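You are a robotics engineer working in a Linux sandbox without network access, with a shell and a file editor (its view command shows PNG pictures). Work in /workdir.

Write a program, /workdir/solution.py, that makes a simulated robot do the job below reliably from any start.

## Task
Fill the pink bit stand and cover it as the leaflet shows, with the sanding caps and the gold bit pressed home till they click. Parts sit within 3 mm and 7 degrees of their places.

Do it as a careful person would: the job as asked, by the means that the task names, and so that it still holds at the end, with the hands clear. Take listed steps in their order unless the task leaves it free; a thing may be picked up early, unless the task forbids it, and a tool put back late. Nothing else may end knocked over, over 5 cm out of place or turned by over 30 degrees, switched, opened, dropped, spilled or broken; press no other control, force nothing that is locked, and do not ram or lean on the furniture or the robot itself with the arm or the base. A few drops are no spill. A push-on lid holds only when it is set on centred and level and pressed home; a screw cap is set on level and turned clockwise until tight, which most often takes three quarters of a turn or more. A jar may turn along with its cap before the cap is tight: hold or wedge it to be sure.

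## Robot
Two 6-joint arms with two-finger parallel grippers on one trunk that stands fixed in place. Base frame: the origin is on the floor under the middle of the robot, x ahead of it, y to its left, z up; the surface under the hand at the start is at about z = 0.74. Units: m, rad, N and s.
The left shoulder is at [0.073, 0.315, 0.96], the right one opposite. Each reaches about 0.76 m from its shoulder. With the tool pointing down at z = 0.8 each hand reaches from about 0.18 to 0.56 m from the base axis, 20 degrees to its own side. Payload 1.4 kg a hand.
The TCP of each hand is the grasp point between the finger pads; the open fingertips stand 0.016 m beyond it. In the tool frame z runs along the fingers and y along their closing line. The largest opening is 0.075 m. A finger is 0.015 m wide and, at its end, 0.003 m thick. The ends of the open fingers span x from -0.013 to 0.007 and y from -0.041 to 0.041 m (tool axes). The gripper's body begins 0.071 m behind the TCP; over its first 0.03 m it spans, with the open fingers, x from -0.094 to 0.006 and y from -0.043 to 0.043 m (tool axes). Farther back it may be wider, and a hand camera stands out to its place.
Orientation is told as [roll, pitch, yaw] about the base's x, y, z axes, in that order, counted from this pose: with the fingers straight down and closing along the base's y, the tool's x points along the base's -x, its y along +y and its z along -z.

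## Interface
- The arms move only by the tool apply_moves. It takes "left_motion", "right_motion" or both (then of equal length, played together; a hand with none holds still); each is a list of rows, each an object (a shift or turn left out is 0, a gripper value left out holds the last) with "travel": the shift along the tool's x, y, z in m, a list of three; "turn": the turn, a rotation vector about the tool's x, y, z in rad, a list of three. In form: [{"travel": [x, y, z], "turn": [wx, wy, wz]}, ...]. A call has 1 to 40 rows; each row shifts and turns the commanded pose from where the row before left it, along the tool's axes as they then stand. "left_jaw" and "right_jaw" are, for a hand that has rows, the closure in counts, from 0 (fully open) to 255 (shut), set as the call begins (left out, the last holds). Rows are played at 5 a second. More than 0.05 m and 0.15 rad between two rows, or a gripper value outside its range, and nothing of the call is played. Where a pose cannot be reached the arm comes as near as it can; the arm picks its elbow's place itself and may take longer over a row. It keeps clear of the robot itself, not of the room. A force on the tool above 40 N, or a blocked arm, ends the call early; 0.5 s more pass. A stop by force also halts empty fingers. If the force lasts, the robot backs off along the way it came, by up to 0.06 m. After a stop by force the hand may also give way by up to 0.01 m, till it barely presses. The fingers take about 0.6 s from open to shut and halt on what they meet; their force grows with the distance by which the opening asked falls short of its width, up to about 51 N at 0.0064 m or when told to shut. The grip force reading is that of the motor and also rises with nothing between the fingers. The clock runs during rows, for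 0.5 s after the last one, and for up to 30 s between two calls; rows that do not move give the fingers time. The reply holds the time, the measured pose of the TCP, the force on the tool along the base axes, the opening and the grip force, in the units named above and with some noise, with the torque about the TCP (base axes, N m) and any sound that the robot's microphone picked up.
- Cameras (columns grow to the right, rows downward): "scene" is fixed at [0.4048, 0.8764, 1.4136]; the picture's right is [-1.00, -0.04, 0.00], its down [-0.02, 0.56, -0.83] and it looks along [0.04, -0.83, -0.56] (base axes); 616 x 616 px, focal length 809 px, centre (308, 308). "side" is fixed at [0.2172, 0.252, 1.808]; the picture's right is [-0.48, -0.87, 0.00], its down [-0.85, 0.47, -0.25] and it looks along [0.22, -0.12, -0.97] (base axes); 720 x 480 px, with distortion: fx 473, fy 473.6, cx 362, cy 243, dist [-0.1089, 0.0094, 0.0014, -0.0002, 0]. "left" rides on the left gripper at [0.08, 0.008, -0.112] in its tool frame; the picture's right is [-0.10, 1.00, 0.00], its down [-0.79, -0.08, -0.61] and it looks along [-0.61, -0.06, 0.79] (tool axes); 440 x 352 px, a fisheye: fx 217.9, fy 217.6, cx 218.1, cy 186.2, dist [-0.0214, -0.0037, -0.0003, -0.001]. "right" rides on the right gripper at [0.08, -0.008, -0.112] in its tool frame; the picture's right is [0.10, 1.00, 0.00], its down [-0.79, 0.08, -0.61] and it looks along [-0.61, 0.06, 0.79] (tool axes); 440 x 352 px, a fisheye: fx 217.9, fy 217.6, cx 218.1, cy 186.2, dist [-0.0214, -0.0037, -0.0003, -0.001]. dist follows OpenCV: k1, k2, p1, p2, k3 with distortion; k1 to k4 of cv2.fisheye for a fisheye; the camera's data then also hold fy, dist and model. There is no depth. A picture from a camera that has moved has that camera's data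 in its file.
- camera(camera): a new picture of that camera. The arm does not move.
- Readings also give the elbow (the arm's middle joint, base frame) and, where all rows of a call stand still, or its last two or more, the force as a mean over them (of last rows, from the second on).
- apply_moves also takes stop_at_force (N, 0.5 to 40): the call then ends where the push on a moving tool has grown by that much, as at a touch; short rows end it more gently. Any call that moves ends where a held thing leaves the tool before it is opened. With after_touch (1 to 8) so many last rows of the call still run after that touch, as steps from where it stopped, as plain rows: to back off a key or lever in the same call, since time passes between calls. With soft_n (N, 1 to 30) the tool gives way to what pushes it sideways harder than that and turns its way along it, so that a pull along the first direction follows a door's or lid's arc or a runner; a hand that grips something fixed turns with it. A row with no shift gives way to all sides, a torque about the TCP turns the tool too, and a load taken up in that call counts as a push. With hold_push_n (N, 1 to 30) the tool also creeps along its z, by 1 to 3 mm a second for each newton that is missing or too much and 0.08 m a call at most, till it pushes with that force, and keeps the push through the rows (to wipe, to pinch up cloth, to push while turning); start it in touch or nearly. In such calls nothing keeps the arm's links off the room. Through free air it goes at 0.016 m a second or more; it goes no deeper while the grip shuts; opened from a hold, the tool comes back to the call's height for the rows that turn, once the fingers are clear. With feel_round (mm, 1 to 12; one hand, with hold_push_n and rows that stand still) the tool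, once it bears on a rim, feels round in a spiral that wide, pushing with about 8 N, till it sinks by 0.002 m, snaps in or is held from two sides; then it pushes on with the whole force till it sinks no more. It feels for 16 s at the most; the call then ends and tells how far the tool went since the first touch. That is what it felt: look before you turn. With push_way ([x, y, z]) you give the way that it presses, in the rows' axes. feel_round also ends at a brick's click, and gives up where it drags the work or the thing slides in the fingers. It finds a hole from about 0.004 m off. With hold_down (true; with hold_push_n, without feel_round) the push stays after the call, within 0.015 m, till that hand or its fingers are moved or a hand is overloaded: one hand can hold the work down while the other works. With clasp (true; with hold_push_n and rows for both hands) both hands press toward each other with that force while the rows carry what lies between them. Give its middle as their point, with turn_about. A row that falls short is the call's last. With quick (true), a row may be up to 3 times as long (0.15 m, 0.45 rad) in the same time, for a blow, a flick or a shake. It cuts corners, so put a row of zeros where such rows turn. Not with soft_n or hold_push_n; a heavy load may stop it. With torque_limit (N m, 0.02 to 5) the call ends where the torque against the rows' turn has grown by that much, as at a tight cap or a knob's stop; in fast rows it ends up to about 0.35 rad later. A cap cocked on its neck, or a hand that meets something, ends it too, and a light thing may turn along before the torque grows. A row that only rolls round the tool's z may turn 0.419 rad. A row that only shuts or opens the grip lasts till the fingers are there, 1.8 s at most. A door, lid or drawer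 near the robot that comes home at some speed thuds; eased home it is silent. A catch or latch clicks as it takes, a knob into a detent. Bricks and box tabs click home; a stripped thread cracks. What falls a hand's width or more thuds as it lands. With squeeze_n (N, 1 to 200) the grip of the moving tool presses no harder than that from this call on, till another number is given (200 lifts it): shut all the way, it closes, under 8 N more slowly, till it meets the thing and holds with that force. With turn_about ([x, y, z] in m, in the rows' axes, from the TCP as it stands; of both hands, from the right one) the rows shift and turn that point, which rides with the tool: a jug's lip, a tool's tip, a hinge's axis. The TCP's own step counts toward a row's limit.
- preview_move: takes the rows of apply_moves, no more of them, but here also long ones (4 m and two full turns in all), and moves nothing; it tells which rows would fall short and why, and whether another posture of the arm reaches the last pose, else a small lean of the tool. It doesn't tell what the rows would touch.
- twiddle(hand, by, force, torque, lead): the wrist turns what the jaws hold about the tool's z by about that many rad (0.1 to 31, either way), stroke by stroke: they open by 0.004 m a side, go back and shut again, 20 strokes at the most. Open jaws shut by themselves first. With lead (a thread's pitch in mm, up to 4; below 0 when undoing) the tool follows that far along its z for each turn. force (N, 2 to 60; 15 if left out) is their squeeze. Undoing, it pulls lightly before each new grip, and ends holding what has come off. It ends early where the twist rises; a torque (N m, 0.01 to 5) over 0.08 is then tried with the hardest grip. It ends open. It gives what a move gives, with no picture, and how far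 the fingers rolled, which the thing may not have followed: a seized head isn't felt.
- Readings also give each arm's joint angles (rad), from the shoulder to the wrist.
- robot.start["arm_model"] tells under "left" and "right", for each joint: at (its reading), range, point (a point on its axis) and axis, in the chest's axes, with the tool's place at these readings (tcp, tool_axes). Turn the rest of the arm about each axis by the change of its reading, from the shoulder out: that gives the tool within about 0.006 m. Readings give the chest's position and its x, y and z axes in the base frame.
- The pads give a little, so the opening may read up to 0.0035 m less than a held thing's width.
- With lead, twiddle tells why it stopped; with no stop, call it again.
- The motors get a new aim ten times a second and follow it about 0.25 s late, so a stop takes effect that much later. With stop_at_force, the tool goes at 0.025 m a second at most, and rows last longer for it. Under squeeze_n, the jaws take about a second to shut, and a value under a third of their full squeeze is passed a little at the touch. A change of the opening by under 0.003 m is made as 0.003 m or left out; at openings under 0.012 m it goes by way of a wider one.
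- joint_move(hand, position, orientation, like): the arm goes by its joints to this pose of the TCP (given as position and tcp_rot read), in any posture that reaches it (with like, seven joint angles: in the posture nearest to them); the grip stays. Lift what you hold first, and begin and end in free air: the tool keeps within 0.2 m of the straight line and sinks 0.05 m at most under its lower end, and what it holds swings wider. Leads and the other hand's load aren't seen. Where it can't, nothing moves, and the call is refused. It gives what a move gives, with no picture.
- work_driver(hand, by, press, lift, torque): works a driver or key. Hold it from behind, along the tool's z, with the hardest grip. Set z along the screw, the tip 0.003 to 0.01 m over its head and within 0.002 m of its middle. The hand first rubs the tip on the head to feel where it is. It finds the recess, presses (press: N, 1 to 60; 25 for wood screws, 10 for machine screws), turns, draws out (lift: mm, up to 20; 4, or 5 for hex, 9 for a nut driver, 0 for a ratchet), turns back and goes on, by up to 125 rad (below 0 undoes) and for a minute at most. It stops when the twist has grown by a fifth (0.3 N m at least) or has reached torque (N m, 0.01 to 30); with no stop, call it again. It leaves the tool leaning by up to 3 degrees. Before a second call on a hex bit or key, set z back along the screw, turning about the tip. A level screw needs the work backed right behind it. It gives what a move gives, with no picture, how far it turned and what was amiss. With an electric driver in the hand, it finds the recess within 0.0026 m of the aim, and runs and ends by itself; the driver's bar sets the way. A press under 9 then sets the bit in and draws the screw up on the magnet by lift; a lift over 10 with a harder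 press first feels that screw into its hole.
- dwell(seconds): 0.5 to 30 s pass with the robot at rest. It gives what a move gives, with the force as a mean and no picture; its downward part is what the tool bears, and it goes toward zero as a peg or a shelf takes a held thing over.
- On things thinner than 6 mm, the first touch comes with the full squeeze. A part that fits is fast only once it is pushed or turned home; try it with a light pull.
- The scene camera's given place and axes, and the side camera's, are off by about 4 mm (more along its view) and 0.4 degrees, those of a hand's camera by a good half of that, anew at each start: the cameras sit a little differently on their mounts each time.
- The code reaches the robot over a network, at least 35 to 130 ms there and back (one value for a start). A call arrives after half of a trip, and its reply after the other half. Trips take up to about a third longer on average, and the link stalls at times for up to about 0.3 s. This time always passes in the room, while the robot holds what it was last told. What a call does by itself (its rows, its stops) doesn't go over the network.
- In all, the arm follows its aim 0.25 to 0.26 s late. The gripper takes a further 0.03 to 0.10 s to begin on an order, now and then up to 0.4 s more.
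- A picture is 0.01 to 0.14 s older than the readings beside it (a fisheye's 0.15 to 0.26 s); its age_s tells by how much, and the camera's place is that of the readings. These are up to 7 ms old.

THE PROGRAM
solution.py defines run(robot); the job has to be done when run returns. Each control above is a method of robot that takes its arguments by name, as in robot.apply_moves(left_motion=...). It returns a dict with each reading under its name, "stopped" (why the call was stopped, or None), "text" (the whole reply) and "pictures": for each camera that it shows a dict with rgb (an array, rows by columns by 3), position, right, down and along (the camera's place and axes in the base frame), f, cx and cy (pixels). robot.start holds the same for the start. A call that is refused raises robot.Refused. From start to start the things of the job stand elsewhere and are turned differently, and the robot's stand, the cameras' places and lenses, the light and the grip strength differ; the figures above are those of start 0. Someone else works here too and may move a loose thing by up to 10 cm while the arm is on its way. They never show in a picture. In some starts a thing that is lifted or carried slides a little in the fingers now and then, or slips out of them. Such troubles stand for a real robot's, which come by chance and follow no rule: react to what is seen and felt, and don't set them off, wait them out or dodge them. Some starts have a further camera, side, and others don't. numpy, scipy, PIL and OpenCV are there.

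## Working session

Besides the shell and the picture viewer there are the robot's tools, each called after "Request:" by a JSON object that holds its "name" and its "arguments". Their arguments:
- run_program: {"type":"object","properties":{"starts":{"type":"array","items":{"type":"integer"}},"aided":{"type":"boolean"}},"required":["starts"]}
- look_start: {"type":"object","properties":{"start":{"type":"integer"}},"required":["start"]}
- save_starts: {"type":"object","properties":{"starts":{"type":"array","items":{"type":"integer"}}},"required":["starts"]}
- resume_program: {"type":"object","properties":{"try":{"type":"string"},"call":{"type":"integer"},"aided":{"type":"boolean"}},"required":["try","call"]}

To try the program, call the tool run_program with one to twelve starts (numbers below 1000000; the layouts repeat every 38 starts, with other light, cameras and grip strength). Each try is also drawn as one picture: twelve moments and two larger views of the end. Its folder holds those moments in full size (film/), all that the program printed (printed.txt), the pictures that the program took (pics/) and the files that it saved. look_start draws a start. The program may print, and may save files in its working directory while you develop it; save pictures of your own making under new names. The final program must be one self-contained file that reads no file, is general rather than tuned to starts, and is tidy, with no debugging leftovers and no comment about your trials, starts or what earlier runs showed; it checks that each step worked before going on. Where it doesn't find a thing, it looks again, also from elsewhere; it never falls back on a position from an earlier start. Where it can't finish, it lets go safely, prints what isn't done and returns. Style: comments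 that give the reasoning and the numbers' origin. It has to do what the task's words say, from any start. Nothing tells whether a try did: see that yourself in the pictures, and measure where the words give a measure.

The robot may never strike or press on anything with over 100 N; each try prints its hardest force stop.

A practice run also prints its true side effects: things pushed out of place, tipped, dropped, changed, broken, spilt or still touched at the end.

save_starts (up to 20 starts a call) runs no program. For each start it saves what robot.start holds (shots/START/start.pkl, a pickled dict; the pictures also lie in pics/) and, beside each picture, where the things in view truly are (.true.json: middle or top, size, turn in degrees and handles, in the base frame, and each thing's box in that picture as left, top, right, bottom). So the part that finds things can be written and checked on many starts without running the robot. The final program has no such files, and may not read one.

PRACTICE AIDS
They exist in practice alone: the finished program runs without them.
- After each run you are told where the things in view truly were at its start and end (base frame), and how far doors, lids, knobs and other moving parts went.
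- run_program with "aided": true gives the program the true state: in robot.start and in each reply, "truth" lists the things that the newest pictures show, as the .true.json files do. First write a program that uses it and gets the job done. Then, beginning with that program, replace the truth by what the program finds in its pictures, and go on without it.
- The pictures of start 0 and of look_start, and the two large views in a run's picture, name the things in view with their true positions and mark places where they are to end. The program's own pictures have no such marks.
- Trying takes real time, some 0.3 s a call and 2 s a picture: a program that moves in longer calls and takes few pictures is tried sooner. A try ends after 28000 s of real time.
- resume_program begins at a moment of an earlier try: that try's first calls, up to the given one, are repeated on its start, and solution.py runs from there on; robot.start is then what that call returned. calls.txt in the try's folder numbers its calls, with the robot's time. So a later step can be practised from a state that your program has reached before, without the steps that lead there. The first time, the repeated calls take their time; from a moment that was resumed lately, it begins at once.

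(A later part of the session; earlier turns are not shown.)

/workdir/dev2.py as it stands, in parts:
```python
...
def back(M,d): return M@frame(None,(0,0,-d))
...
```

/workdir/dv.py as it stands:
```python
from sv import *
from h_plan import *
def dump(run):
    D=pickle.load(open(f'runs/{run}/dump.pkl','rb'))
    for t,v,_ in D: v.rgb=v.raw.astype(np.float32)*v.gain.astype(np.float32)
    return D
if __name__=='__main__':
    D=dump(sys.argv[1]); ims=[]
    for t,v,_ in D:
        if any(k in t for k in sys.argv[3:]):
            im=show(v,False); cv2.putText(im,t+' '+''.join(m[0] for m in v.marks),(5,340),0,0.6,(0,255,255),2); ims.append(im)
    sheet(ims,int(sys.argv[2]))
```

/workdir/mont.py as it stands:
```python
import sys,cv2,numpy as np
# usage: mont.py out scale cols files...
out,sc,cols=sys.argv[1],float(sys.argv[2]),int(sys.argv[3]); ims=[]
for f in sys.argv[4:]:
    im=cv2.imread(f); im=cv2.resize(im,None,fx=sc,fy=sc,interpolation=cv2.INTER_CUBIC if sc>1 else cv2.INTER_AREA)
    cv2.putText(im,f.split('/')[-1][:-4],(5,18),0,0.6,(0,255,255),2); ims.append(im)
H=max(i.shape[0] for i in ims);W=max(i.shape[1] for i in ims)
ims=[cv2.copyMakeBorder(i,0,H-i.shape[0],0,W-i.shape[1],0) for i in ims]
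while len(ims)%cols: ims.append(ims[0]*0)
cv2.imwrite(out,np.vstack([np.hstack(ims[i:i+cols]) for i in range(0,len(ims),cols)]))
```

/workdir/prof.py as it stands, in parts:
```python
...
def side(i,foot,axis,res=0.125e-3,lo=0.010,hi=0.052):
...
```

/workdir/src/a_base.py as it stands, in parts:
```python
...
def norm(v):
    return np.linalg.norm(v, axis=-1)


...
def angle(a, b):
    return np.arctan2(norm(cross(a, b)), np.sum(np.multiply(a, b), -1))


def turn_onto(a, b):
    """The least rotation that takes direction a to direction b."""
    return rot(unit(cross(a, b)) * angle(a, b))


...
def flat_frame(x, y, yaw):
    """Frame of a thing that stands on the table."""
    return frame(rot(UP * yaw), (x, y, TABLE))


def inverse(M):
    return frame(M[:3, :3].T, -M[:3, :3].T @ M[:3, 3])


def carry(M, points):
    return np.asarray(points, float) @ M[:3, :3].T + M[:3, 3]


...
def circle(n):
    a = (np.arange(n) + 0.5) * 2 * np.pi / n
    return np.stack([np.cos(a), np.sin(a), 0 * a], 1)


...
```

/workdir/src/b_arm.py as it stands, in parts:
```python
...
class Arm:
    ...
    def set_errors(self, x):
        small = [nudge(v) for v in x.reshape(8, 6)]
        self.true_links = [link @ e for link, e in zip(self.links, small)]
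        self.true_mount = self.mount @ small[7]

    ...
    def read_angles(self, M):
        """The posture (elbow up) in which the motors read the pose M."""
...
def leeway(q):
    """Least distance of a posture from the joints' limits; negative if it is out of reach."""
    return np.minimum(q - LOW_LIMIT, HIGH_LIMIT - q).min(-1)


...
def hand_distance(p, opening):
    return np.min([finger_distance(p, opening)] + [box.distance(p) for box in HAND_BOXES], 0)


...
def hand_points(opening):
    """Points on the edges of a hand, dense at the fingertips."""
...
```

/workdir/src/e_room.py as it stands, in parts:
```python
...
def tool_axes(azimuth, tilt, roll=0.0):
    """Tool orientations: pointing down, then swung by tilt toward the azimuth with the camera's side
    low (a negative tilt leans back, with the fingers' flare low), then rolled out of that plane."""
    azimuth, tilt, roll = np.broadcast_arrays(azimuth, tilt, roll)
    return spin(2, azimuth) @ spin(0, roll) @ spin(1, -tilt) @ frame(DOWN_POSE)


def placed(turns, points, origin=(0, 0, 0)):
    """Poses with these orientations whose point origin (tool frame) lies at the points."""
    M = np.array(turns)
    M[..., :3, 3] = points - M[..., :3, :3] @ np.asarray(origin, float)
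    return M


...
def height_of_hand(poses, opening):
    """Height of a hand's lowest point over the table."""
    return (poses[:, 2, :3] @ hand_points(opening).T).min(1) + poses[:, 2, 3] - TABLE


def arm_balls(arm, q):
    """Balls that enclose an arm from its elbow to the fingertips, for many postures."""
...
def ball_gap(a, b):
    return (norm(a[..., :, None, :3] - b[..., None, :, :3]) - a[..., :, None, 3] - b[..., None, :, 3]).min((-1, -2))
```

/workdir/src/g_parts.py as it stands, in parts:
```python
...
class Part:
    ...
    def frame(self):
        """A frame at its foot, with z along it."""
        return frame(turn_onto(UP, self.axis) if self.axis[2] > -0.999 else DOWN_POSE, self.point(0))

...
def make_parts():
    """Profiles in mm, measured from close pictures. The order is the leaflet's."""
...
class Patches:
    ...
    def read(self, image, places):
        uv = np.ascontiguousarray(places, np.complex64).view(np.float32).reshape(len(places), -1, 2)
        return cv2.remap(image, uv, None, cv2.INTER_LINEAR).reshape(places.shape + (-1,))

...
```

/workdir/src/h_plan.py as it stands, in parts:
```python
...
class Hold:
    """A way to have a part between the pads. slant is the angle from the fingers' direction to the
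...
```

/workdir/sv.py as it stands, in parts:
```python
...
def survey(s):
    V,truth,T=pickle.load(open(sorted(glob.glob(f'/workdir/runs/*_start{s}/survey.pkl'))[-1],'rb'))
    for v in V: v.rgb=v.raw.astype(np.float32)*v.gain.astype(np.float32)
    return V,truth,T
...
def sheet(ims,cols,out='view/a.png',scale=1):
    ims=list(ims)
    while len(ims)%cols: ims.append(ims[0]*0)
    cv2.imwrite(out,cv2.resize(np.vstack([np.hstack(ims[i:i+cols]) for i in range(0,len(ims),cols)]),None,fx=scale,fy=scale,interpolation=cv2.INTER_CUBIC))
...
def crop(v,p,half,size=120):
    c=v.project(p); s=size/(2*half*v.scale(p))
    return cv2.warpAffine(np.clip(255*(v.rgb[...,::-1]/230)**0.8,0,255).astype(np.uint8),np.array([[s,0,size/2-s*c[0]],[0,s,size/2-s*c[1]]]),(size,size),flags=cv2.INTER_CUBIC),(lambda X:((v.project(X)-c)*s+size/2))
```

```bash
cd /workdir && for s in 3 41 79 117 155 193; do echo == $s; python - <<EOF
import re
L=open('runs/017_start$s/log.txt').read().replace('\n      truth',' ').splitlines()
for l in L[1:]: print(re.sub(r' +',' ',l).replace('start miss','')[:210])
EOF
done | cut -c1-190
```

```text
== 3
 marks ['tray', 'stand'] miss [-0.4 -0.2 0.2] opening 11.2 11.2 grip 25.6 turn 0.4403783232638739
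strategy A 15
(0, 0)  [-1.4 0. -1. ] end [ 0.2 -0.7 -10.6] F [3.4, -4.0, -0.3] t 2.2 z 0.771 tilt 0 [0.462, -0.069]
(1, 0)  [-0.4 -0. 0.9] end [ 0.7 -0.9 -9.4] F [2.0, -2.4, 0.3] t 2.3 z 0.773 tilt 0 [0.462, -0.069]
(-1, 0)  [0.1 0. 0.1] end [-0.5 -0.9 -8.6] F [0.7, 0.5, 0.8] t 1.8 z 0.775 tilt 0 [0.462, -0.069]
(0, 1)  [-1.4 -0.9 -1.2] end [ 0.6 0.9 -10.6] F [5.8, -6.1, -1.0] t 1.8 z 0.772 tilt 0 [0.462, -0.069]
(0, -1)  [-0.1 -0.3 0. ] end [ 0.6 -1. -9.6] F [8.0, -8.6, -2.0] t 2.4 z 0.771 tilt 0 [0.462, -0.069]
(2, 0)  [-1.1 0.1 -0.6] end [ 0.5 0.1 -2.3] F [2.2, -2.5, 12.0] t 1.8 z 0.781 tilt 0 [0.462, -0.069]
(-2, 0)  [-0.2 -0.1 -0. ] end [-1.1 0.2 -2.5] F [-7.0, 5.9, 11.6] t 2.0 z 0.781 tilt 0 [0.462, -0.069]
(0, 2)  [0. 0.1 0. ] end [-0.1 2.2 -1.5] F [-5.2, 5.8, 10.9] t 1.7 z 0.781 tilt 0 [0.462, -0.069]
(0, -2)  [0.3 0.2 0.5] end [ 0.9 -0.7 -10.1] F [4.2, -4.7, -0.2] t 1.8 z 0.77 tilt 0 [0.462, -0.069]
(3, 0)  [-0.3 -0.2 -0. ] end [ 2.1 0.2 -2.5] F [-4.2, 4.4, 10.9] t 1.8 z 0.782 tilt 0 [0.462, -0.069]
(-3, 0)  [ 0.3 -0.1 0.1] end [-3.1 -0.7 -0.5] F [2.1, -1.7, 13.7] t 1.8 z 0.783 tilt 1 [0.462, -0.069]
(0, 3)  [-0.1 0. 0.1] end [-0.1 2.9 -1.6] F [1.0, -2.7, 12.8] t 1.8 z 0.781 tilt 0 [0.462, -0.069]
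(0, -3)  [-0.1 -0.2 0.1] end [ 0.5 -2.1 -9.3] F [-7.4, 7.3, 1.2] t 1.8 z 0.772 tilt 1 [0.462, -0.069]
(0, 0)  [ 0. -0.2 0.2] end [ 0.8 1.6 -8.7] F [1.8, -2.9, 1.3] t 2.3 z 0.772 tilt 1 [0.462, -0.069]
== 41
 marks ['tray', 'stand'] miss [-0. -0.2 0. ] opening 10.9 10.9 grip 26.4 turn 0.5024196358610443
strategy A 55
(0, 0)  [0. 0.1 0. ] end [ 5. -1.2 -1.9] F [-2.8, 5.1, 8.2] t 1.8 z 0.781 tilt 6 [0.462, -0.069]
(1, 0)  [ 0.4 -0.1 0.1] end [ 4.7 1. -5.1] F [-0.7, 1.9, 3.5] t 1.8 z 0.776 tilt 8 [0.462, -0.069]
(-1, 0)  [ 0.5 -0. 0.3] end [ 7.1 -0.8 -0.8] F [-2.5, 3.0, 8.0] t 1.8 z 0.782 tilt 16 [0.459, -0.064]
(0, 1)  [-0.4 0.2 0.1] end [ 5.5 0.3 -2.7] F [-1.1, 0.9, 6.3] t 1.8 z 0.781 tilt 29 [0.459, -0.064]
(0, -1)  [-0. 0.2 0.4] end [ 2.1 -1.7 -4. ] F [-0.9, 2.8, 6.2] t 1.8 z 0.78 tilt 34 [0.459, -0.064]
(2, 0)  [0.8 1.2 1.2] end [ 3.8 -0.2 -6.1] F [-3.0, 2.4, 4.9] t 1.5 z 0.779 tilt 39 [0.459, -0.064]
(-2, 0)  [-0.4 -0.1 0.1] end [ -1.8 0.4 -10.4] F [-1.7, 1.6, 2.0] t 1.8 z 0.774 tilt 40 [0.459, -0.064]
(0, 2)  [0.6 0.8 0.8] end [-0.8 1.5 -7.8] F [0.8, -0.3, 0.6] t 1.8 z 0.777 tilt 40 [0.459, -0.064]
(0, -2)  [-0.2 0.1 -0.2] end [ 1.1 -2.4 -9.7] F [-0.2, 0.7, 0.7] t 1.8 z 0.775 tilt 39 [0.459, -0.064]
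(3, 0)  [ 0.1 -0.1 0.3] end [ 3. 0.3 -8.8] F [-3.5, 3.0, 5.7] t 1.8 z 0.777 tilt 40 [0.459, -0.064]
(-3, 0)  [0.1 0.1 0.4] end [ -3.7 -0.8 -11. ] F [0.7, 0.3, 0.3] t 1.7 z 0.774 tilt 41 [0.459, -0.064]
(0, 3)  [-0.8 -0.5 -0.2] end [-1. 2.7 -9.6] F [1.2, 0.6, 0.3] t 1.8 z 0.775 tilt 41 [0.459, -0.064]
(0, -3)  [-0.3 -0.2 0.1] end [-0. -3.5 -8.9] F [-0.3, 0.2, 1.9] t 1.8 z 0.776 tilt 40 [0.459, -0.064]
(0, 0)  [ 0.2 -0.1 -0. ] end [ 0.7 -0.3 -9.5] F [-0.7, -0.1, 1.9] t 1.8 z 0.775 tilt 40 [0.459, -0.064]
== 79
 marks ['tray', 'stand'] miss [-0.3 0. 0.1] opening 11.299999999999999 11.0 grip 28.0 turn 0.7295988334533748
strategy B 15
(0, 0)  [-0.6 0. -0.8] end [-0.1 -0.8 -9.3] F [0.9, -1.1, 0.6] t 7.6 z 0.772 tilt 1 [0.462, -0.069]
(1, 0)  [-0.1 0.1 -0.2] end [ 0.4 -0.7 -10. ] F [-0.4, 0.1, 0.7] t 7.5 z 0.772 tilt 1 [0.462, -0.069]
(-1, 0)  [-0.5 0.4 -0.3] end [-0.5 -0.1 -8.5] F [0.6, -0.2, 0.7] t 7.5 z 0.774 tilt 1 [0.462, -0.069]
(0, 1)  [-1. -0.5 0.1] end [ 0.9 0.9 -2.3] F [1.2, -2.5, 10.8] t 7.6 z 0.781 tilt 1 [0.462, -0.069]
(0, -1)  [0.7 0.6 1.2] end [ 0.1 -0.2 -9.2] F [-3.5, 3.3, -0.2] t 7.6 z 0.771 tilt 1 [0.462, -0.069]
(2, 0)  [-0.3 0.1 0.5] end [ 1.1 -0.4 -1.5] F [2.8, -2.5, 10.2] t 7.6 z 0.782 tilt 0 [0.462, -0.069]
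(-2, 0)  [ 0.1 -0.3 -0.1] end [ 0.1 -0.2 -9. ] F [0.1, -0.5, 1.8] t 7.5 z 0.772 tilt 1 [0.462, -0.069]
(0, 2)  [0.5 0.2 0.5] end [-0. 0.8 -9.7] F [-2.3, 2.2, 1.3] t 7.5 z 0.772 tilt 0 [0.462, -0.069]
(0, -2)  [-1. 0.2 -0.4] end [-0.1 -1.3 -2.1] F [2.8, -3.1, 10.3] t 7.6 z 0.781 tilt 1 [0.462, -0.069]
(3, 0)  [-0.5 0. 0.5] end [ 2.7 -1.1 -0.1] F [2.0, -2.7, 15.0] t 7.5 z 0.783 tilt 1 [0.462, -0.069]
(-3, 0)  [-1.1 0.4 -0.7] end [ 0.5 -0.4 -10. ] F [2.9, -3.0, 0.5] t 7.6 z 0.77 tilt 0 [0.462, -0.069]
(0, 3)  [-0.6 -0.4 0.2] end [-0.6 2.3 -2.6] F [2.4, -2.1, 12.3] t 7.6 z 0.781 tilt 1 [0.462, -0.069]
(0, -3)  [-0.1 0.1 -0.3] end [ 0.4 -1.9 -1.7] F [2.4, -2.6, 12.3] t 7.6 z 0.781 tilt 1 [0.462, -0.069]
(0, 0)  [-0.8 -0.3 0.2] end [ 0.4 0.1 -8.6] F [1.4, -0.8, 1.4] t 7.5 z 0.772 tilt 0 [0.462, -0.069]
== 117
 marks ['tray', 'stand'] miss [ 0.3 -0.2 0.4] opening 10.7 10.7 grip 26.5 turn 0.5377154534502536
strategy B 55
(0, 0)  [ 0.3 -0.2 0.1] end [ 6. -1.2 -2.1] F [-2.6, 3.8, 8.7] t 7.5 z 0.782 tilt 9 [0.462, -0.069]
(1, 0)  [-1.3 -1.1 -1. ] end [ 4.5 -0. -5.5] F [-6.1, 5.8, 9.8] t 7.6 z 0.777 tilt 11 [0.462, -0.069]
(-1, 0)  [-0.7 -0.4 -0.5] end [ 4.7 -0.7 -2.5] F [-0.8, 2.3, 7.5] t 7.5 z 0.781 tilt 17 [0.46, -0.064]
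(0, 1)  [-0.3 0.2 0.2] end [ 6.1 1.7 -2.5] F [-2.0, 3.0, 7.4] t 7.5 z 0.781 tilt 26 [0.46, -0.064]
(0, -1)  [0.1 0. 0.3] end [ 4.4 0. -4. ] F [-0.9, 2.2, 6.1] t 7.5 z 0.78 tilt 32 [0.46, -0.064]
(2, 0)  [0.3 0.1 0.2] end [ 6.2 0.6 -5.6] F [-3.8, 2.7, 6.4] t 7.5 z 0.779 tilt 37 [0.46, -0.064]
(-2, 0)  [0.3 0.2 0.4] end [-2.1 1.1 -9.3] F [0.2, 1.0, 2.9] t 7.6 z 0.775 tilt 38 [0.46, -0.064]
(0, 2)  [0.1 0.1 0.9] end [ 1. 1.7 -8.2] F [-2.9, 3.1, 5.8] t 7.6 z 0.777 tilt 39 [0.46, -0.064]
(0, -2)  [0.1 0.5 0.6] end [-0.1 -2.2 -8.9] F [-1.5, 3.4, 5.2] t 7.5 z 0.776 tilt 40 [0.46, -0.064]
(3, 0)  [-0. -0. 0.] end [ 4.4 -0.1 -7.5] F [-2.5, 2.4, 7.8] t 7.5 z 0.778 tilt 40 [0.46, -0.064]
(-3, 0)  [-0.8 0.1 0.3] end [ -2.7 0.5 -10. ] F [-0.4, -0.1, 1.6] t 7.6 z 0.775 tilt 41 [0.46, -0.064]
(0, 3)  [0. 0.2 0.1] end [ 0.7 3.2 -9.9] F [-0.4, 1.0, 5.2] t 7.6 z 0.776 tilt 41 [0.46, -0.064]
(0, -3)  [ 0.4 -0.7 0.4] end [ -0.7 -2.9 -10.4] F [-0.1, -0.3, 1.8] t 7.5 z 0.775 tilt 41 [0.46, -0.064]
(0, 0)  [0.2 0.4 0.7] end [ -0.9 0.7 -10.7] F [0.5, 0.4, 2.0] t 7.6 z 0.775 tilt 41 [0.46, -0.064]
== 155
 marks ['tray', 'stand'] miss [-0.1 -0.1 -0.2] opening 11.1 11.1 grip 25.7 turn 0.559108740820117
strategy C 15
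(0, 0)  [0.1 0.2 0.8] end [ -0.3 0. -15.3] F [0.9, 0.0, 1.8] t 5.8 the left arm stopped: stopped in row 5 (left hand): it sank and bears again, or is held from two sides; the commanded pose 
(1, 0)  [-1.2 0. -1.3] end [ 0.1 0.5 -14.8] F [0.8, -2.5, 0.9] t 16.4 the left arm stopped: stopped in row 5 (left hand): it sank and bears again, or is held from two sides; the commanded po
(-1, 0)  [-0.4 -0. 0.1] end [ 0.3 -0.6 -13.8] F [-0.3, 0.2, 0.7] t 6.7 the left arm stopped: stopped in row 5 (left hand): it sank and bears again, or is held from two sides; the commanded p
(0, 1)  [-0.2 -0.2 -0.1] end [ 0.3 1.8 -15.4] F [-5.2, 5.1, 4.6] t 20.3 ['the left tool went since the first touch: [0.0005, -0.0001, 0.0]'] z 0.767 tilt 1 [0.462, -0.069]
(0, -1)  [ 1.7 -0. 1.2] end [ 0.2 -0.8 -15.7] F [-6.6, 6.1, 7.3] t 20.5 ['the left tool went since the first touch: [0.0007, -0.0002, 0.0]'] z 0.767 tilt 0 [0.462, -0.069]
(2, 0)  [0. 0.4 0.5] end [ 0.5 0.1 -13.9] F [-0.8, 2.0, 0.4] t 9.6 the left arm stopped: stopped in row 5 (left hand): it sank and bears again, or is held from two sides; the commanded pose 
(-2, 0)  [-0.3 -0.4 0. ] end [ 0.3 0.3 -15.6] F [4.0, -3.4, 7.5] t 20.1 ['the left tool went since the first touch: [0.0007, 0.0, 0.0]'] z 0.767 tilt 1 [0.462, -0.069]
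(0, 2)  [ 1. -0. 0.6] end [ 0.6 0.7 -13.6] F [8.7, -9.3, 1.1] t 12.9 the left arm stopped: stopped in row 5 (left hand): it sank and bears again, or is held from two sides; the commanded pos
(0, -2)  [ 0.7 -0.5 2.2] end [ -1. -0.5 -14.6] F [1.8, -1.4, 0.6] t 20.2 the left arm stopped: stopped in row 5 (left hand): it sank and bears again, or is held from two sides; the commanded
(3, 0)  [-0.2 -0.6 0.4] end [-0.3 -0.5 -8.6] F [-0.5, 0.4, 0.8] t 18.5 the left arm stopped: stopped in row 5 (left hand): it sank and bears again, or is held from two sides; the commanded p
(-3, 0)  [ 0.4 -0.3 0.5] end [-2.6 0.9 0.1] F [-8.6, 7.3, 5.3] t 17.5 ['the left tool went since the first touch: [0.0006, -0.0002, 0.0]'] z 0.783 tilt 1 [0.462, -0.068]
(0, 3)  [ 0.1 -0.4 0.1] end [-0.2 4.1 0. ] F [-6.9, 5.6, 5.5] t 17.8 ['the left tool went since the first touch: [0.0007, 0.0, -0.0009]'] z 0.782 tilt 2 [0.462, -0.068]
(0, -3)  [-0.4 -0.1 -1.6] end [ 1.1 -1. -15.1] F [-6.1, 5.8, 5.5] t 20.2 ['the left tool went since the first touch: [0.0006, -0.0001, 0.0]'] z 0.767 tilt 2 [0.462, -0.068]
(0, 0)  [ 0.3 0.3 -0. ] end [ 0.9 -0.4 -14.7] F [-7.2, 6.2, 1.0] t 13.9 the left arm stopped: stopped in row 5 (left hand): it sank and bears again, or is held from two sides; the commanded 
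== 193
 marks ['tray', 'stand'] miss [ 0.4 0.1 -0. ] opening 10.8 10.8 grip 26.5 turn 0.6832345027120453
strategy C 55
(0, 0)  [0. 0.3 0.7] end [ 2.4 -0. -7.8] F [-3.4, 3.0, 0.9] t 6.7 the left arm stopped: stopped in row 5 (left hand): it sank and bears again, or is held from two sides; the commanded pose i
(1, 0)  [0.5 0.1 0.3] end [ 3.3 0. -6. ] F [0.2, -1.5, 2.9] t 18.1 the left arm stopped: stopped in row 5 (left hand): it sank and bears again, or is held from two sides; the commanded pose 
(-1, 0)  [-0.3 -0.3 0.3] end [ 6.7 3.9 -24.8] F [-3.4, 0.1, 10.1] t 16.3 ['the left tool went since the first touch: [0.0045, -0.0079, -0.0186]'] z 0.769 tilt 72 [0.458, -0.062]
(0, 1)  [0.5 0.7 0.1] end [ 5.2 6.2 -27.2] F [-0.7, 1.0, 9.8] t 18.8 ['the left tool went since the first touch: [0.005, -0.0003, -0.0017]'] z 0.768 tilt 77 [0.458, -0.062]
(0, -1)  [-0.1 0.4 0.2] end [ 5.1 0.3 -26.3] F [1.6, 1.8, 6.5] t 19.0 ['the left tool went since the first touch: [-0.0017, 0.0012, -0.0006]'] z 0.768 tilt 77 [0.458, -0.062]
(2, 0)  [-0.2 -0.2 -0.5] end [ 9.9 6.9 -27.2] F [-2.1, 4.4, 10.6] t 19.2 ['the left tool went since the first touch: [0.0042, 0.001, -0.0006]'] z 0.768 tilt 77 [0.458, -0.062]
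(-2, 0)  [-0.3 0.2 0.3] end [ 6.3 3.1 -26.9] F [-4.0, 4.2, 9.6] t 19.2 ['the left tool went since the first touch: [-0.0001, -0.0003, -0.0006]'] z 0.768 tilt 78 [0.458, -0.062]
(0, 2)  [0.2 0.1 0.5] end [ 7.9 5.1 -26.7] F [0.7, 1.4, 7.5] t 19.2 ['the left tool went since the first touch: [0.0001, 0.0001, -0.0006]'] z 0.768 tilt 77 [0.458, -0.062]
(0, -2)  [ 0.3 -0.1 -0.1] end [ 5.5 1.3 -27.3] F [-3.6, 4.5, 9.3] t 19.0 ['the left tool went since the first touch: [-0.0003, 0.0014, -0.0007]'] z 0.768 tilt 78 [0.458, -0.062]
(3, 0)  [ 0.1 0.3 -0.2] end [ 9.9 3.6 -26.9] F [0.2, 1.3, 8.0] t 19.2 ['the left tool went since the first touch: [0.0003, -0.0003, -0.0007]'] z 0.768 tilt 78 [0.458, -0.062]
(-3, 0)  [-0.7 0.4 0. ] end [ 4.3 1.6 -26.6] F [3.4, -1.1, 4.6] t 19.2 ['the left tool went since the first touch: [-0.0005, 0.0004, -0.0006]'] z 0.768 tilt 77 [0.458, -0.062]
(0, 3)  [-0.2 0.4 -0.7] end [ 2.9 -0.9 -26.9] F [1.7, 1.6, 8.9] t 17.4 ['the left tool went since the first touch: [-0.0074, 0.0025, -0.0006]'] z 0.768 tilt 77 [0.458, -0.062]
(0, -3)  [ 0.3 0.2 -0. ] end [ 6.7 1.4 -26.3] F [1.9, 1.3, 6.5] t 19.0 ['the left tool went since the first touch: [0.001, 0.0017, -0.0007]'] z 0.768 tilt 77 [0.458, -0.062]
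(0, 0)  [ 0.2 0. -0.4] end [ 5.9 4.9 -27.1] F [-0.6, 5.0, 12.6] t 19.0 ['the left tool went since the first touch: [0.0026, 0.002, -0.0005]'] z 0.768 tilt 78 [0.458, -0.062]
```

```bash
cd /workdir && cat > dv2.py <<'EOF'
from dv import *
ims=[]
for run in sys.argv[1:]:
    D=dump(run); n=0
    for t,v,tr in D:
        if t.split()[0] in('down','lifted','own','in') and n<6:
            n+=1; P=v.poses[v.camera]; hold=Hold(make_parts()['green'],(55 if run[-2:] in('41','17','93') else 15)*DEG,0.034,0.008); F=P@hold.M
            im,pr=crop(v,carry(F,UP*0.012),0.035,250); im=np.ascontiguousarray(im)
            for p in (carry(F,UP*0),carry(F,UP*0.025)): cv2.circle(im,tuple(int(x) for x in pr(p)),2,(255,255,0),-1)
            cv2.circle(im,tuple(int(x) for x in pr(carry(v.bodies['stand'],HOLES['green']))),2,(0,0,255),-1)
            g=tr['green']; cv2.putText(im,f"{t[:6]} {g['tilt']} {g['centre'][2]}",(5,240),0,0.5,(0,255,255),1); ims.append(im)
            S=v.bodies['stand']; st=tr['stand']; St=flat_frame(*st['centre'][:2],st['yaw']*DEG)@frame(None,(-0.0243,0,0))
            print(run[-3:],t[:6],'model',(carry(inverse(S),carry(F,UP*0.021))-HOLES['green'])/MM,'true',(carry(inverse(St),g['centre'])-HOLES['green'])/MM,g['tilt'],round(angle(F[:3,2],UP)/DEG,1),'fwd',(P[:3,2]@S[:3,:3]).round(2))
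sheet(ims,6)
EOF
python dv2.py 017_start3 017_start41 017_start117 017_start193
```

```text
rt3 down g model [102.9  186.23   7.27] true [100.7  185.91   7.  ] 0 0.3 fwd [ 0.17 -0.19 -0.97]
rt3 lifted model [101.36 186.97  39.92] true [ 99.75 186.22  41.  ] 0 0.3 fwd [ 0.17 -0.19 -0.97]
rt3 own model [-0.01 -1.46 42.31] true [-0.98 -0.81 43.  ] 0 0.1 fwd [ 0.13 -0.23 -0.97]
rt3 own model [-0.49  0.02 25.21] true [-0.67  0.14 26.  ] 0 0.2 fwd [ 0.13 -0.23 -0.97]
rt3 in model [-0.25 -0.08  9.71] true [-0.67  0.14 11.  ] 0 0.3 fwd [ 0.13 -0.23 -0.96]
rt3 in model [-0.04 -0.16 10.23] true [ 0.28 -0.17 13.  ] 0 0.2 fwd [ 0.13 -0.22 -0.97]
t41 down g model [102.54 186.22   7.28] true [100.7  185.91   7.  ] 0 0.2 fwd [ 0.82  0.02 -0.57]
t41 lifted model [102.09 186.3   40.48] true [ 99.75 186.22  41.  ] 0 0.3 fwd [ 0.82  0.02 -0.58]
t41 own model [ 0.51  0.05 41.11] true [ 0.28 -0.17 42.  ] 1 0.8 fwd [ 0.   -0.81 -0.58]
t41 own model [-0.52 -0.66 25.47] true [-0.03 -1.12 26.  ] 1 0.7 fwd [ 0.   -0.81 -0.58]
t41 in model [-0.95 -5.06 20.4 ] true [-0.95 -3.97 21.  ] 6 1.7 fwd [-0.01 -0.84 -0.55]
t41 in model [ 0.42 -4.33 15.29] true [-0.64 -3.02 16.  ] 8 0.6 fwd [ 0.01 -0.82 -0.57]
117 down g model [101.85 185.63   6.88] true [100.7  185.91   7.  ] 0 0.3 fwd [ 0.82  0.02 -0.57]
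117 lifted model [101.02 186.61  39.71] true [100.06 187.17  41.  ] 0 0.6 fwd [ 0.82  0.02 -0.57]
117 own model [ 0.45 -0.79 42.89] true [ 0.31 -3.33 44.  ] 0 0.1 fwd [ 0.   -0.82 -0.57]
117 own model [-0.21 -0.24 24.36] true [-0.34 -2.07 25.  ] 0 0.2 fwd [ 0.   -0.82 -0.58]
117 in model [-0.84 -5.85 19.98] true [-0.31 -5.23 22.  ] 9 1.9 fwd [-0.02 -0.84 -0.55]
117 in model [ 0.17 -4.45 15.46] true [-0.   -4.28 17.  ] 11 0.1 fwd [-0.   -0.82 -0.57]
193 down g model [101.48 185.14   7.5 ] true [100.7  185.91   7.  ] 0 0.6 fwd [ 0.82  0.01 -0.57]
193 lifted model [100.79 185.31  39.95] true [ 99.75 186.22  41.  ] 1 0.7 fwd [ 0.82  0.01 -0.57]
193 own model [ 0.36 -1.24 42.26] true [ 0.31 -3.33 43.  ] 1 0.5 fwd [ 0.   -0.82 -0.58]
193 own model [-0.79  0.04 24.61] true [-1.29 -1.76 26.  ] 1 0.6 fwd [ 0.01 -0.81 -0.58]
193 in model [-0.1  -1.53 13.15] true [-0.34 -2.07 14.  ] 5 2.3 fwd [-0.02 -0.84 -0.54]
193 in model [-0.16  0.24 14.74] true [-0.66 -6.62 17.  ] 20 9.6 fwd [-0.05 -0.9  -0.43]
```

View /workdir/view/a.png

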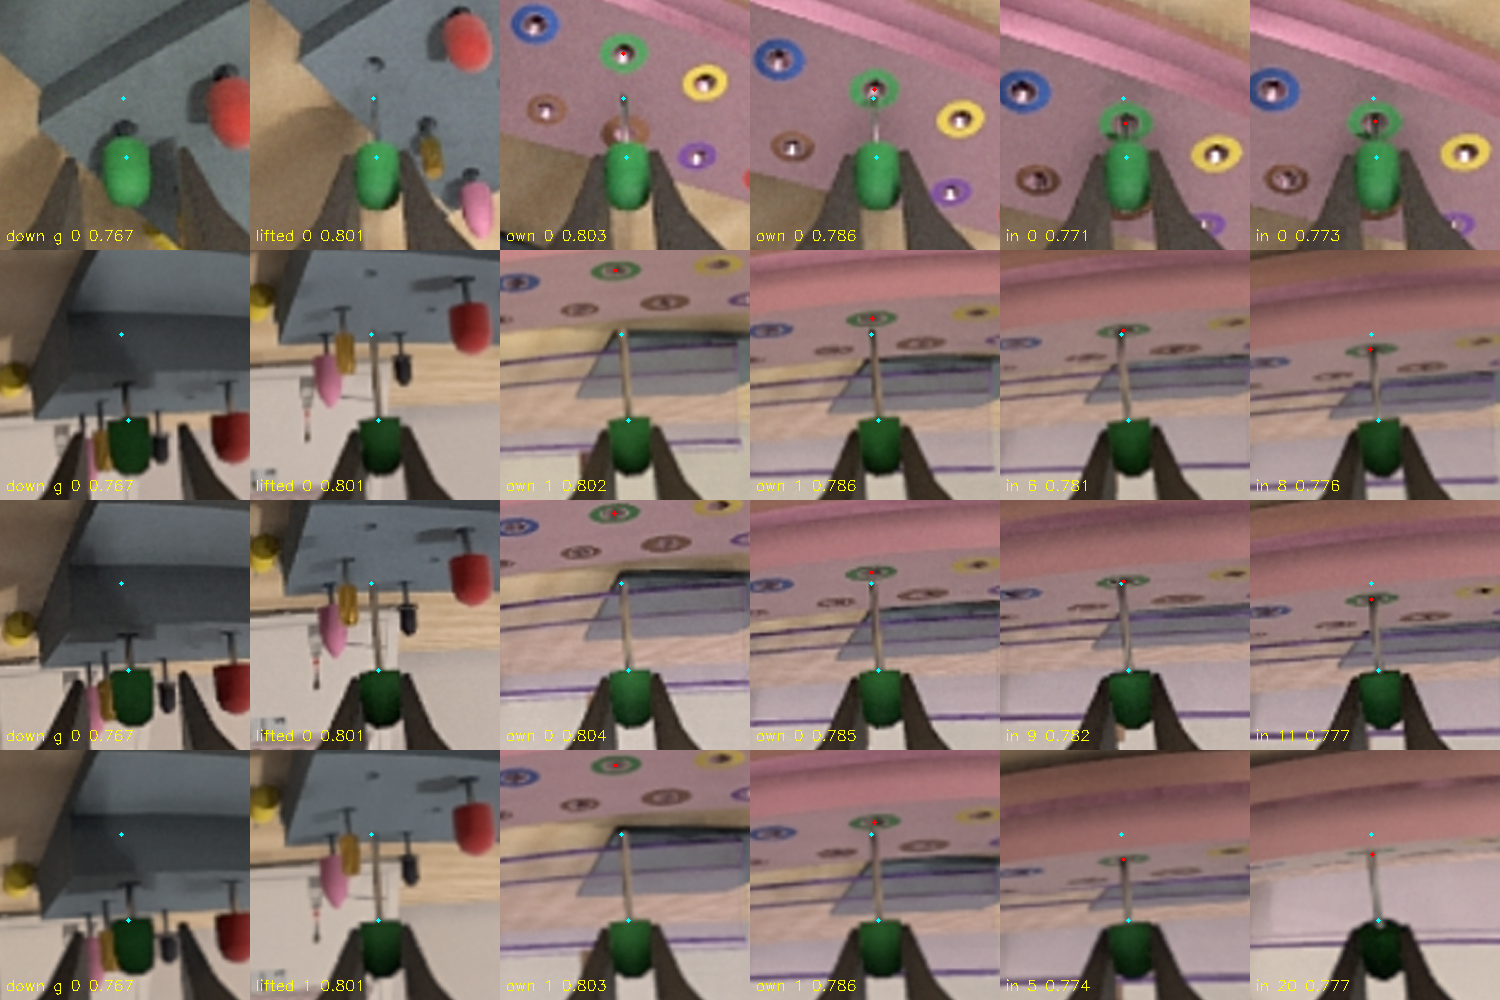

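```bash
cd /workdir && cat > stat1.py <<'EOF'
from sv import *
from h_plan import *
V,truth,T=survey(3)
A={h:Arm(h) for h in HANDS}
for h in HANDS: A[h].mount=T.arms[h].mount; A[h].set_errors(np.zeros(48))
rng=np.random.default_rng(0); res=[]
N=60000
P=np.c_[rng.uniform(0.24,0.40,N),rng.uniform(-0.05,0.08,N),rng.uniform(0.88,0.96,N)]
az,tl,ro=rng.uniform(-100,30,N)*DEG,rng.uniform(-20,80,N)*DEG,rng.uniform(-70,70,N)*DEG
H=placed(tool_axes(az,tl,ro),P,(0.008,0,0.014))
q=A['left'].read_angles(H); ok=(leeway(q)>0.25)&(np.abs(H[:,2,1])>0.62)&(height_of_hand(H,0.012)>0.125)
H,P,q,az,tl,ro=[a[ok] for a in (H,P,q,az,tl,ro)]; N=len(H); print(N)
s=H[:,:3,1]*-np.sign(H[:,2,1])[:,None]
rise=rng.uniform(15,42,N)*DEG; side=rng.uniform(-25,25,N)*DEG; sp=rng.uniform(0,2*np.pi,N); d=0.15
c=np.c_[np.sin(side),-np.sin(rise)*np.cos(side),np.cos(rise)*np.cos(side)]@A['right'].mount[:3,:3].T
W=np.array([frame(rot(si*a)@turn_onto(ci,si)) for si,ci,a in zip(s,c,sp)]); W=placed(W,P-s*d,A['right'].mount[:3,3])
qw=A['right'].read_angles(W); ok=(leeway(qw)>0.25)&(height_of_hand(W,0.004)>0.125)
for i in np.flatnonzero(ok):
    g=hand_distance(carry(inverse(H[i])@W[i],hand_points(0.004)),0.016).min(); g=min(g,hand_distance(carry(inverse(W[i])@H[i],hand_points(0.016)),0.004).min())
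    gp=hand_distance(carry(inverse(W[i]),P[i][None]),0.004)[0]
    bg=ball_gap(arm_balls(A['left'],q[i]),arm_balls(A['right'],qw[i])); back=P[i]+s[i]*(TABLE-P[i,2])/s[i,2]
    if 0.24<back[0]<0.33: res.append((min(g,gp-0.035,bg+0.02),g,gp,bg,P[i],az[i],tl[i],ro[i],rise[i],side[i],back,W[i],q[i],qw[i],s[i]))
res.sort(key=lambda r:-r[0]); print(len(res))
np.set_printoptions(precision=2,suppress=True,linewidth=250)
for r in res[:14]: print(np.array(r[1:4])*1e3,r[4],np.round(np.array(r[5:10])/DEG),'back',r[10][:2],'s',r[14],'Wz',r[11][:3,2],'Wx',r[11][:3,0],'q',r[12][3:],r[13][3:])
EOF
python stat1.py; python mont.py view/a.png 1 2 start0/pics/000_scene.png start0/pics/000_side.png
```

```text
12807
1023
[93.5  97.63 78.45] [ 0.27 -0.04  0.96] [  4.  68. -46.  41.  24.] back [0.25 0.17] s [-0.05  0.69 -0.72] Wz [-0.12  0.34 -0.93] Wx [-0.92  0.3   0.23] q [-0.26  1.09 -1.38] [1.17 0.37 0.66]
[72.81 97.12 62.85] [0.26 0.04 0.88] [ -3.  -6. -61.  41.  23.] back [0.27 0.12] s [ 0.02  0.48 -0.88] Wz [-0.02  0.79 -0.62] Wx [ 0.99 -0.07 -0.11] q [ 0.21 -1.04 -0.46] [-0.    0.27 -1.65]
[93.1  95.21 83.07] [ 0.31 -0.01  0.9 ] [  9.  38. -61.  40.  22.] back [0.3  0.08] s [-0.08  0.48 -0.87] Wz [-0.45  0.4  -0.8 ] Wx [0.09 0.91 0.4 ] q [-0.84  0.14 -1.3 ] [1.2  0.54 1.74]
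[65.01 93.4  40.73] [ 0.33 -0.04  0.93] [  2.  50. -41.  42.  17.] back [0.32 0.18] s [-0.02  0.76 -0.65] Wz [ 0.23  0.62 -0.75] Wx [-0.78 -0.35 -0.52] q [-0.26  0.43 -1.11] [0.7  0.49 0.01]
[71.94 92.69 71.06] [0.27 0.02 0.9 ] [-12.  30. -55.  40. -22.] back [0.29 0.13] s [ 0.12  0.56 -0.82] Wz [ 0.43  0.66 -0.61] Wx [-0.54  0.73  0.42] q [-0.39 -0.53 -0.9 ] [-0.21  0.43  1.77]
[57.65 93.58 38.83] [ 0.31 -0.04  0.9 ] [ -2.  36. -49.  42. -20.] back [0.32 0.1 ] s [ 0.02  0.65 -0.76] Wz [ 0.04  0.87 -0.48] Wx [-1.    0.01 -0.05] q [-0.41  0.   -1.1 ] [0.43 0.97 0.57]
[56.97 94.08 39.83] [0.31 0.06 0.92] [  7.  -6. -50.  42. -20.] back [0.29 0.2 ] s [-0.08  0.63 -0.77] Wz [-0.33  0.41 -0.85] Wx [ 0.71 -0.48 -0.51] q [ 0.48 -0.83 -0.56] [ 1.13  0.52 -1.45]
[74.45 91.74 54.07] [ 0.28 -0.01  0.95] [ 12.  40. -57.  37.  24.] back [0.25 0.12] s [-0.12  0.53 -0.84] Wz [ 0.1   0.2  -0.97] Wx [-0.89 -0.41 -0.18] q [-0.34  0.41 -1.38] [1.26 0.1  0.21]
[87.19 91.67 78.36] [ 0.25 -0.03  0.93] [-14.  37. -50.  40.  20.] back [0.29 0.13] s [ 0.16  0.62 -0.77] Wz [-0.08  0.42 -0.9 ] Wx [-0.54  0.74  0.4 ] q [-0.25 -0.18 -1.  ] [0.88 0.44 1.27]
[87.4  91.62 78.98] [ 0.27 -0.03  0.93] [  4.  30. -53.  40.  19.] back [0.26 0.11] s [-0.04  0.6  -0.8 ] Wz [-0.27  0.37 -0.89] Wx [-0.55  0.7   0.46] q [-0.3   0.01 -1.22] [1.11 0.44 1.13]
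[82.22 90.97 68.75] [0.3  0.06 0.92] [ -2. -12. -46.  42.  14.] back [0.31 0.23] s [ 0.03  0.7  -0.72] Wz [ 0.01  0.85 -0.52] Wx [ 0.96 -0.16 -0.24] q [ 0.91 -0.82 -0.26] [-0.01  0.4  -1.55]
[61.25 90.83 59.82] [0.26 0.   0.92] [-39.  41. -68.  42. -17.] back [0.31 0.06] s [ 0.24  0.29 -0.93] Wz [ 0.45  0.43 -0.78] Wx [-0.66  0.75  0.03] q [-0.65 -0.95 -0.88] [0.42 0.13 1.46]
[86.34 90.6  80.9 ] [ 0.24 -0.01  0.95] [ -4.  73. -54.  40. -20.] back [0.25 0.14] s [ 0.04  0.58 -0.81] Wz [ 0.35  0.65 -0.67] Wx [-0.41  0.75  0.52] q [-0.69  1.09 -1.3 ] [0.2  0.53 1.78]
[57.2  90.52 50.2 ] [ 0.28 -0.02  0.91] [ 13.  53. -44.  40. -20.] back [0.24 0.16] s [-0.16  0.7  -0.69] Wz [-0.26  0.88 -0.4 ] Wx [-0.93 -0.34 -0.13] q [-0.18  0.83 -1.44] [0.8  1.14 0.19]
```

View /workdir/view/a.png

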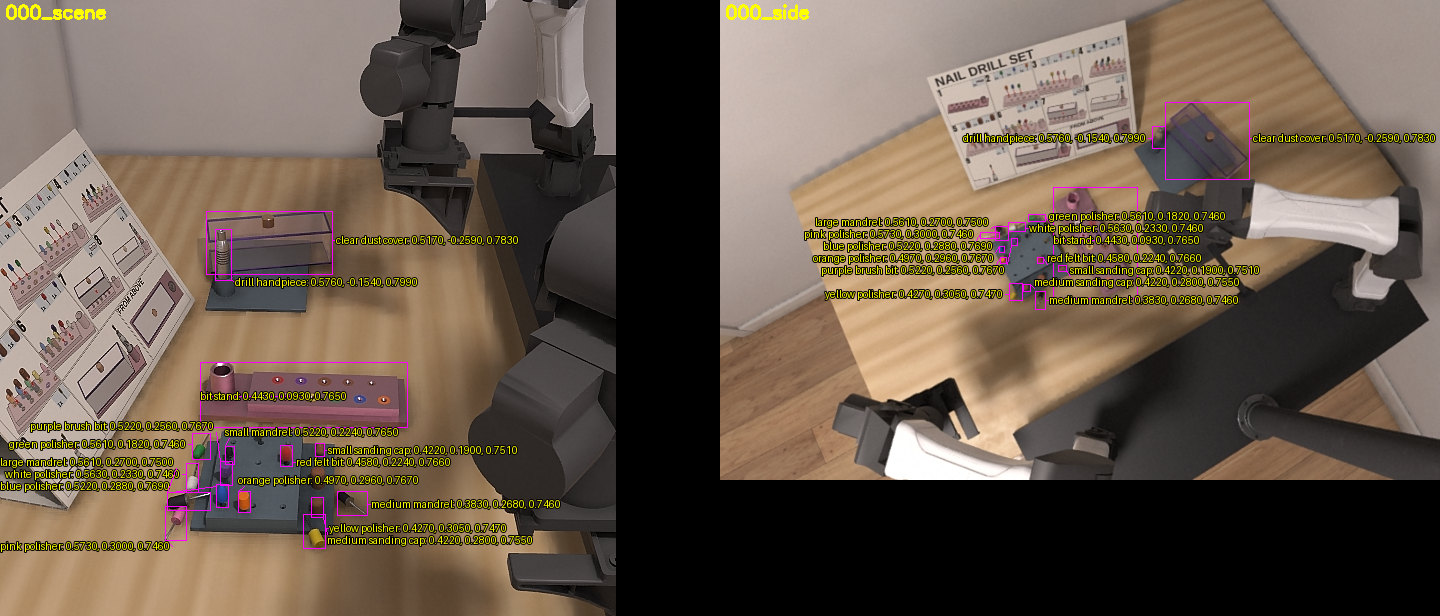

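```bash
cd /workdir && cat > stat2.py <<'EOF'
from sv import *
from h_plan import *
V,truth,T=survey(3)
A={h:Arm(h) for h in HANDS}
for h in HANDS: A[h].mount=T.arms[h].mount; A[h].set_errors(np.zeros(48))
P=np.array([0.31,0,0.92]); H=placed(tool_axes(0,35*DEG,-50*DEG),P,(0.008,0,0.014)); s=H[:3,1]*-np.sign(H[2,1]); q=A['left'].read_angles(H); print(q,s,H[:3,2],H[:3,0])
for az in (-30,0,30):
  for tl in (-20,-10,0,10,20):
    for ro in (20,30,40,50,60):
      W=placed(tool_axes(az*DEG,tl*DEG,ro*DEG),P-s*0.125,A['right'].mount[:3,3]); qw=A['right'].read_angles(W)
      c=carry(inverse(W@A['right'].mount),P); 
      g=min(hand_distance(carry(inverse(H)@W,hand_points(0.004)),0.016).min(),hand_distance(carry(inverse(W)@H,hand_points(0.016)),0.004).min())
      rise=np.arctan2(-c[1],c[2])/DEG
      if 20<rise<40 and leeway(qw)>0.2: print(az,tl,ro,'rise',round(rise),'side',round(np.arcsin(c[0]/norm(c))/DEG),'gap',round(g/MM),round(hand_distance(carry(inverse(W),P[None]),0.004)[0]/MM),round(ball_gap(arm_balls(A['left'],q),arm_balls(A['right'],qw))/MM),qw,round(height_of_hand(W[None],0.004)[0],3))
EOF
python stat2.py
```

```text
[-0.71 -0.14  1.01 -0.31 -0.1  -1.06] [ 0.    0.64 -0.77] [ 0.57 -0.63 -0.53] [-0.82 -0.44 -0.37]
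-30 -20 20 rise 36 side 15 gap 69 74 58 [0.4  0.55 0.03 0.93 0.49 0.87] 0.137
-30 -20 30 rise 36 side 6 gap 61 70 50 [0.4  0.51 0.1  0.76 0.59 0.89] 0.149
-30 -20 40 rise 37 side -4 gap 56 71 47 [0.39 0.47 0.18 0.56 0.69 0.92] 0.164
-30 -20 50 rise 38 side -13 gap 54 77 49 [0.39 0.43 0.26 0.34 0.79 0.98] 0.174
0 -10 20 rise 26 side 19 gap 48 60 38 [ 0.51  0.69 -0.28  1.15  0.39  0.49] 0.145
0 -10 30 rise 27 side 9 gap 39 52 29 [ 0.5   0.65 -0.21  1.04  0.54  0.48] 0.156
0 -10 40 rise 28 side -1 gap 31 51 22 [ 0.49  0.62 -0.15  0.91  0.69  0.5 ] 0.17
0 -10 50 rise 29 side -11 gap 32 56 15 [ 0.48  0.58 -0.07  0.76  0.85  0.54] 0.187
0 -10 60 rise 30 side -21 gap 30 66 13 [0.47 0.55 0.02 0.56 0.99 0.62] 0.199
0 0 20 rise 36 side 20 gap 61 78 52 [ 0.51  0.58 -0.19  1.    0.3   0.53] 0.157
0 0 30 rise 37 side 10 gap 54 74 48 [ 0.49  0.54 -0.11  0.87  0.46  0.55] 0.166
0 0 40 rise 38 side 0 gap 49 73 43 [ 0.47  0.5  -0.02  0.73  0.61  0.59] 0.179
0 0 50 rise 39 side -10 gap 48 76 37 [0.45 0.47 0.06 0.55 0.76 0.65] 0.195
0 0 60 rise 40 side -20 gap 51 84 36 [0.44 0.44 0.16 0.33 0.9  0.76] 0.213
30 10 20 rise 27 side 14 gap 32 56 4 [ 0.63  0.62 -0.32  1.05  0.32  0.17] 0.17
30 10 30 rise 28 side 5 gap 30 54 2 [ 0.6   0.61 -0.28  1.01  0.5   0.18] 0.179
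30 10 40 rise 29 side -5 gap 23 55 2 [ 0.57  0.6  -0.24  0.95  0.67  0.21] 0.191
30 10 50 rise 30 side -14 gap 16 60 -1 [ 0.55  0.59 -0.2   0.88  0.85  0.24] 0.205
30 10 60 rise 30 side -23 gap 10 69 -6 [ 0.53  0.59 -0.14  0.77  1.02  0.31] 0.22
30 20 20 rise 37 side 15 gap 41 77 10 [ 0.62  0.49 -0.18  0.86  0.29  0.21] 0.187
30 20 30 rise 38 side 6 gap 43 75 12 [ 0.58  0.48 -0.14  0.8   0.47  0.25] 0.195
30 20 40 rise 39 side -4 gap 42 76 15 [ 0.55  0.48 -0.09  0.73  0.64  0.31] 0.204
30 20 50 rise 40 side -13 gap 36 80 15 [ 0.52  0.47 -0.03  0.62  0.81  0.38] 0.216
30 20 60 rise 40 side -22 gap 28 85 6 [0.49 0.47 0.04 0.47 0.97 0.49] 0.227
```

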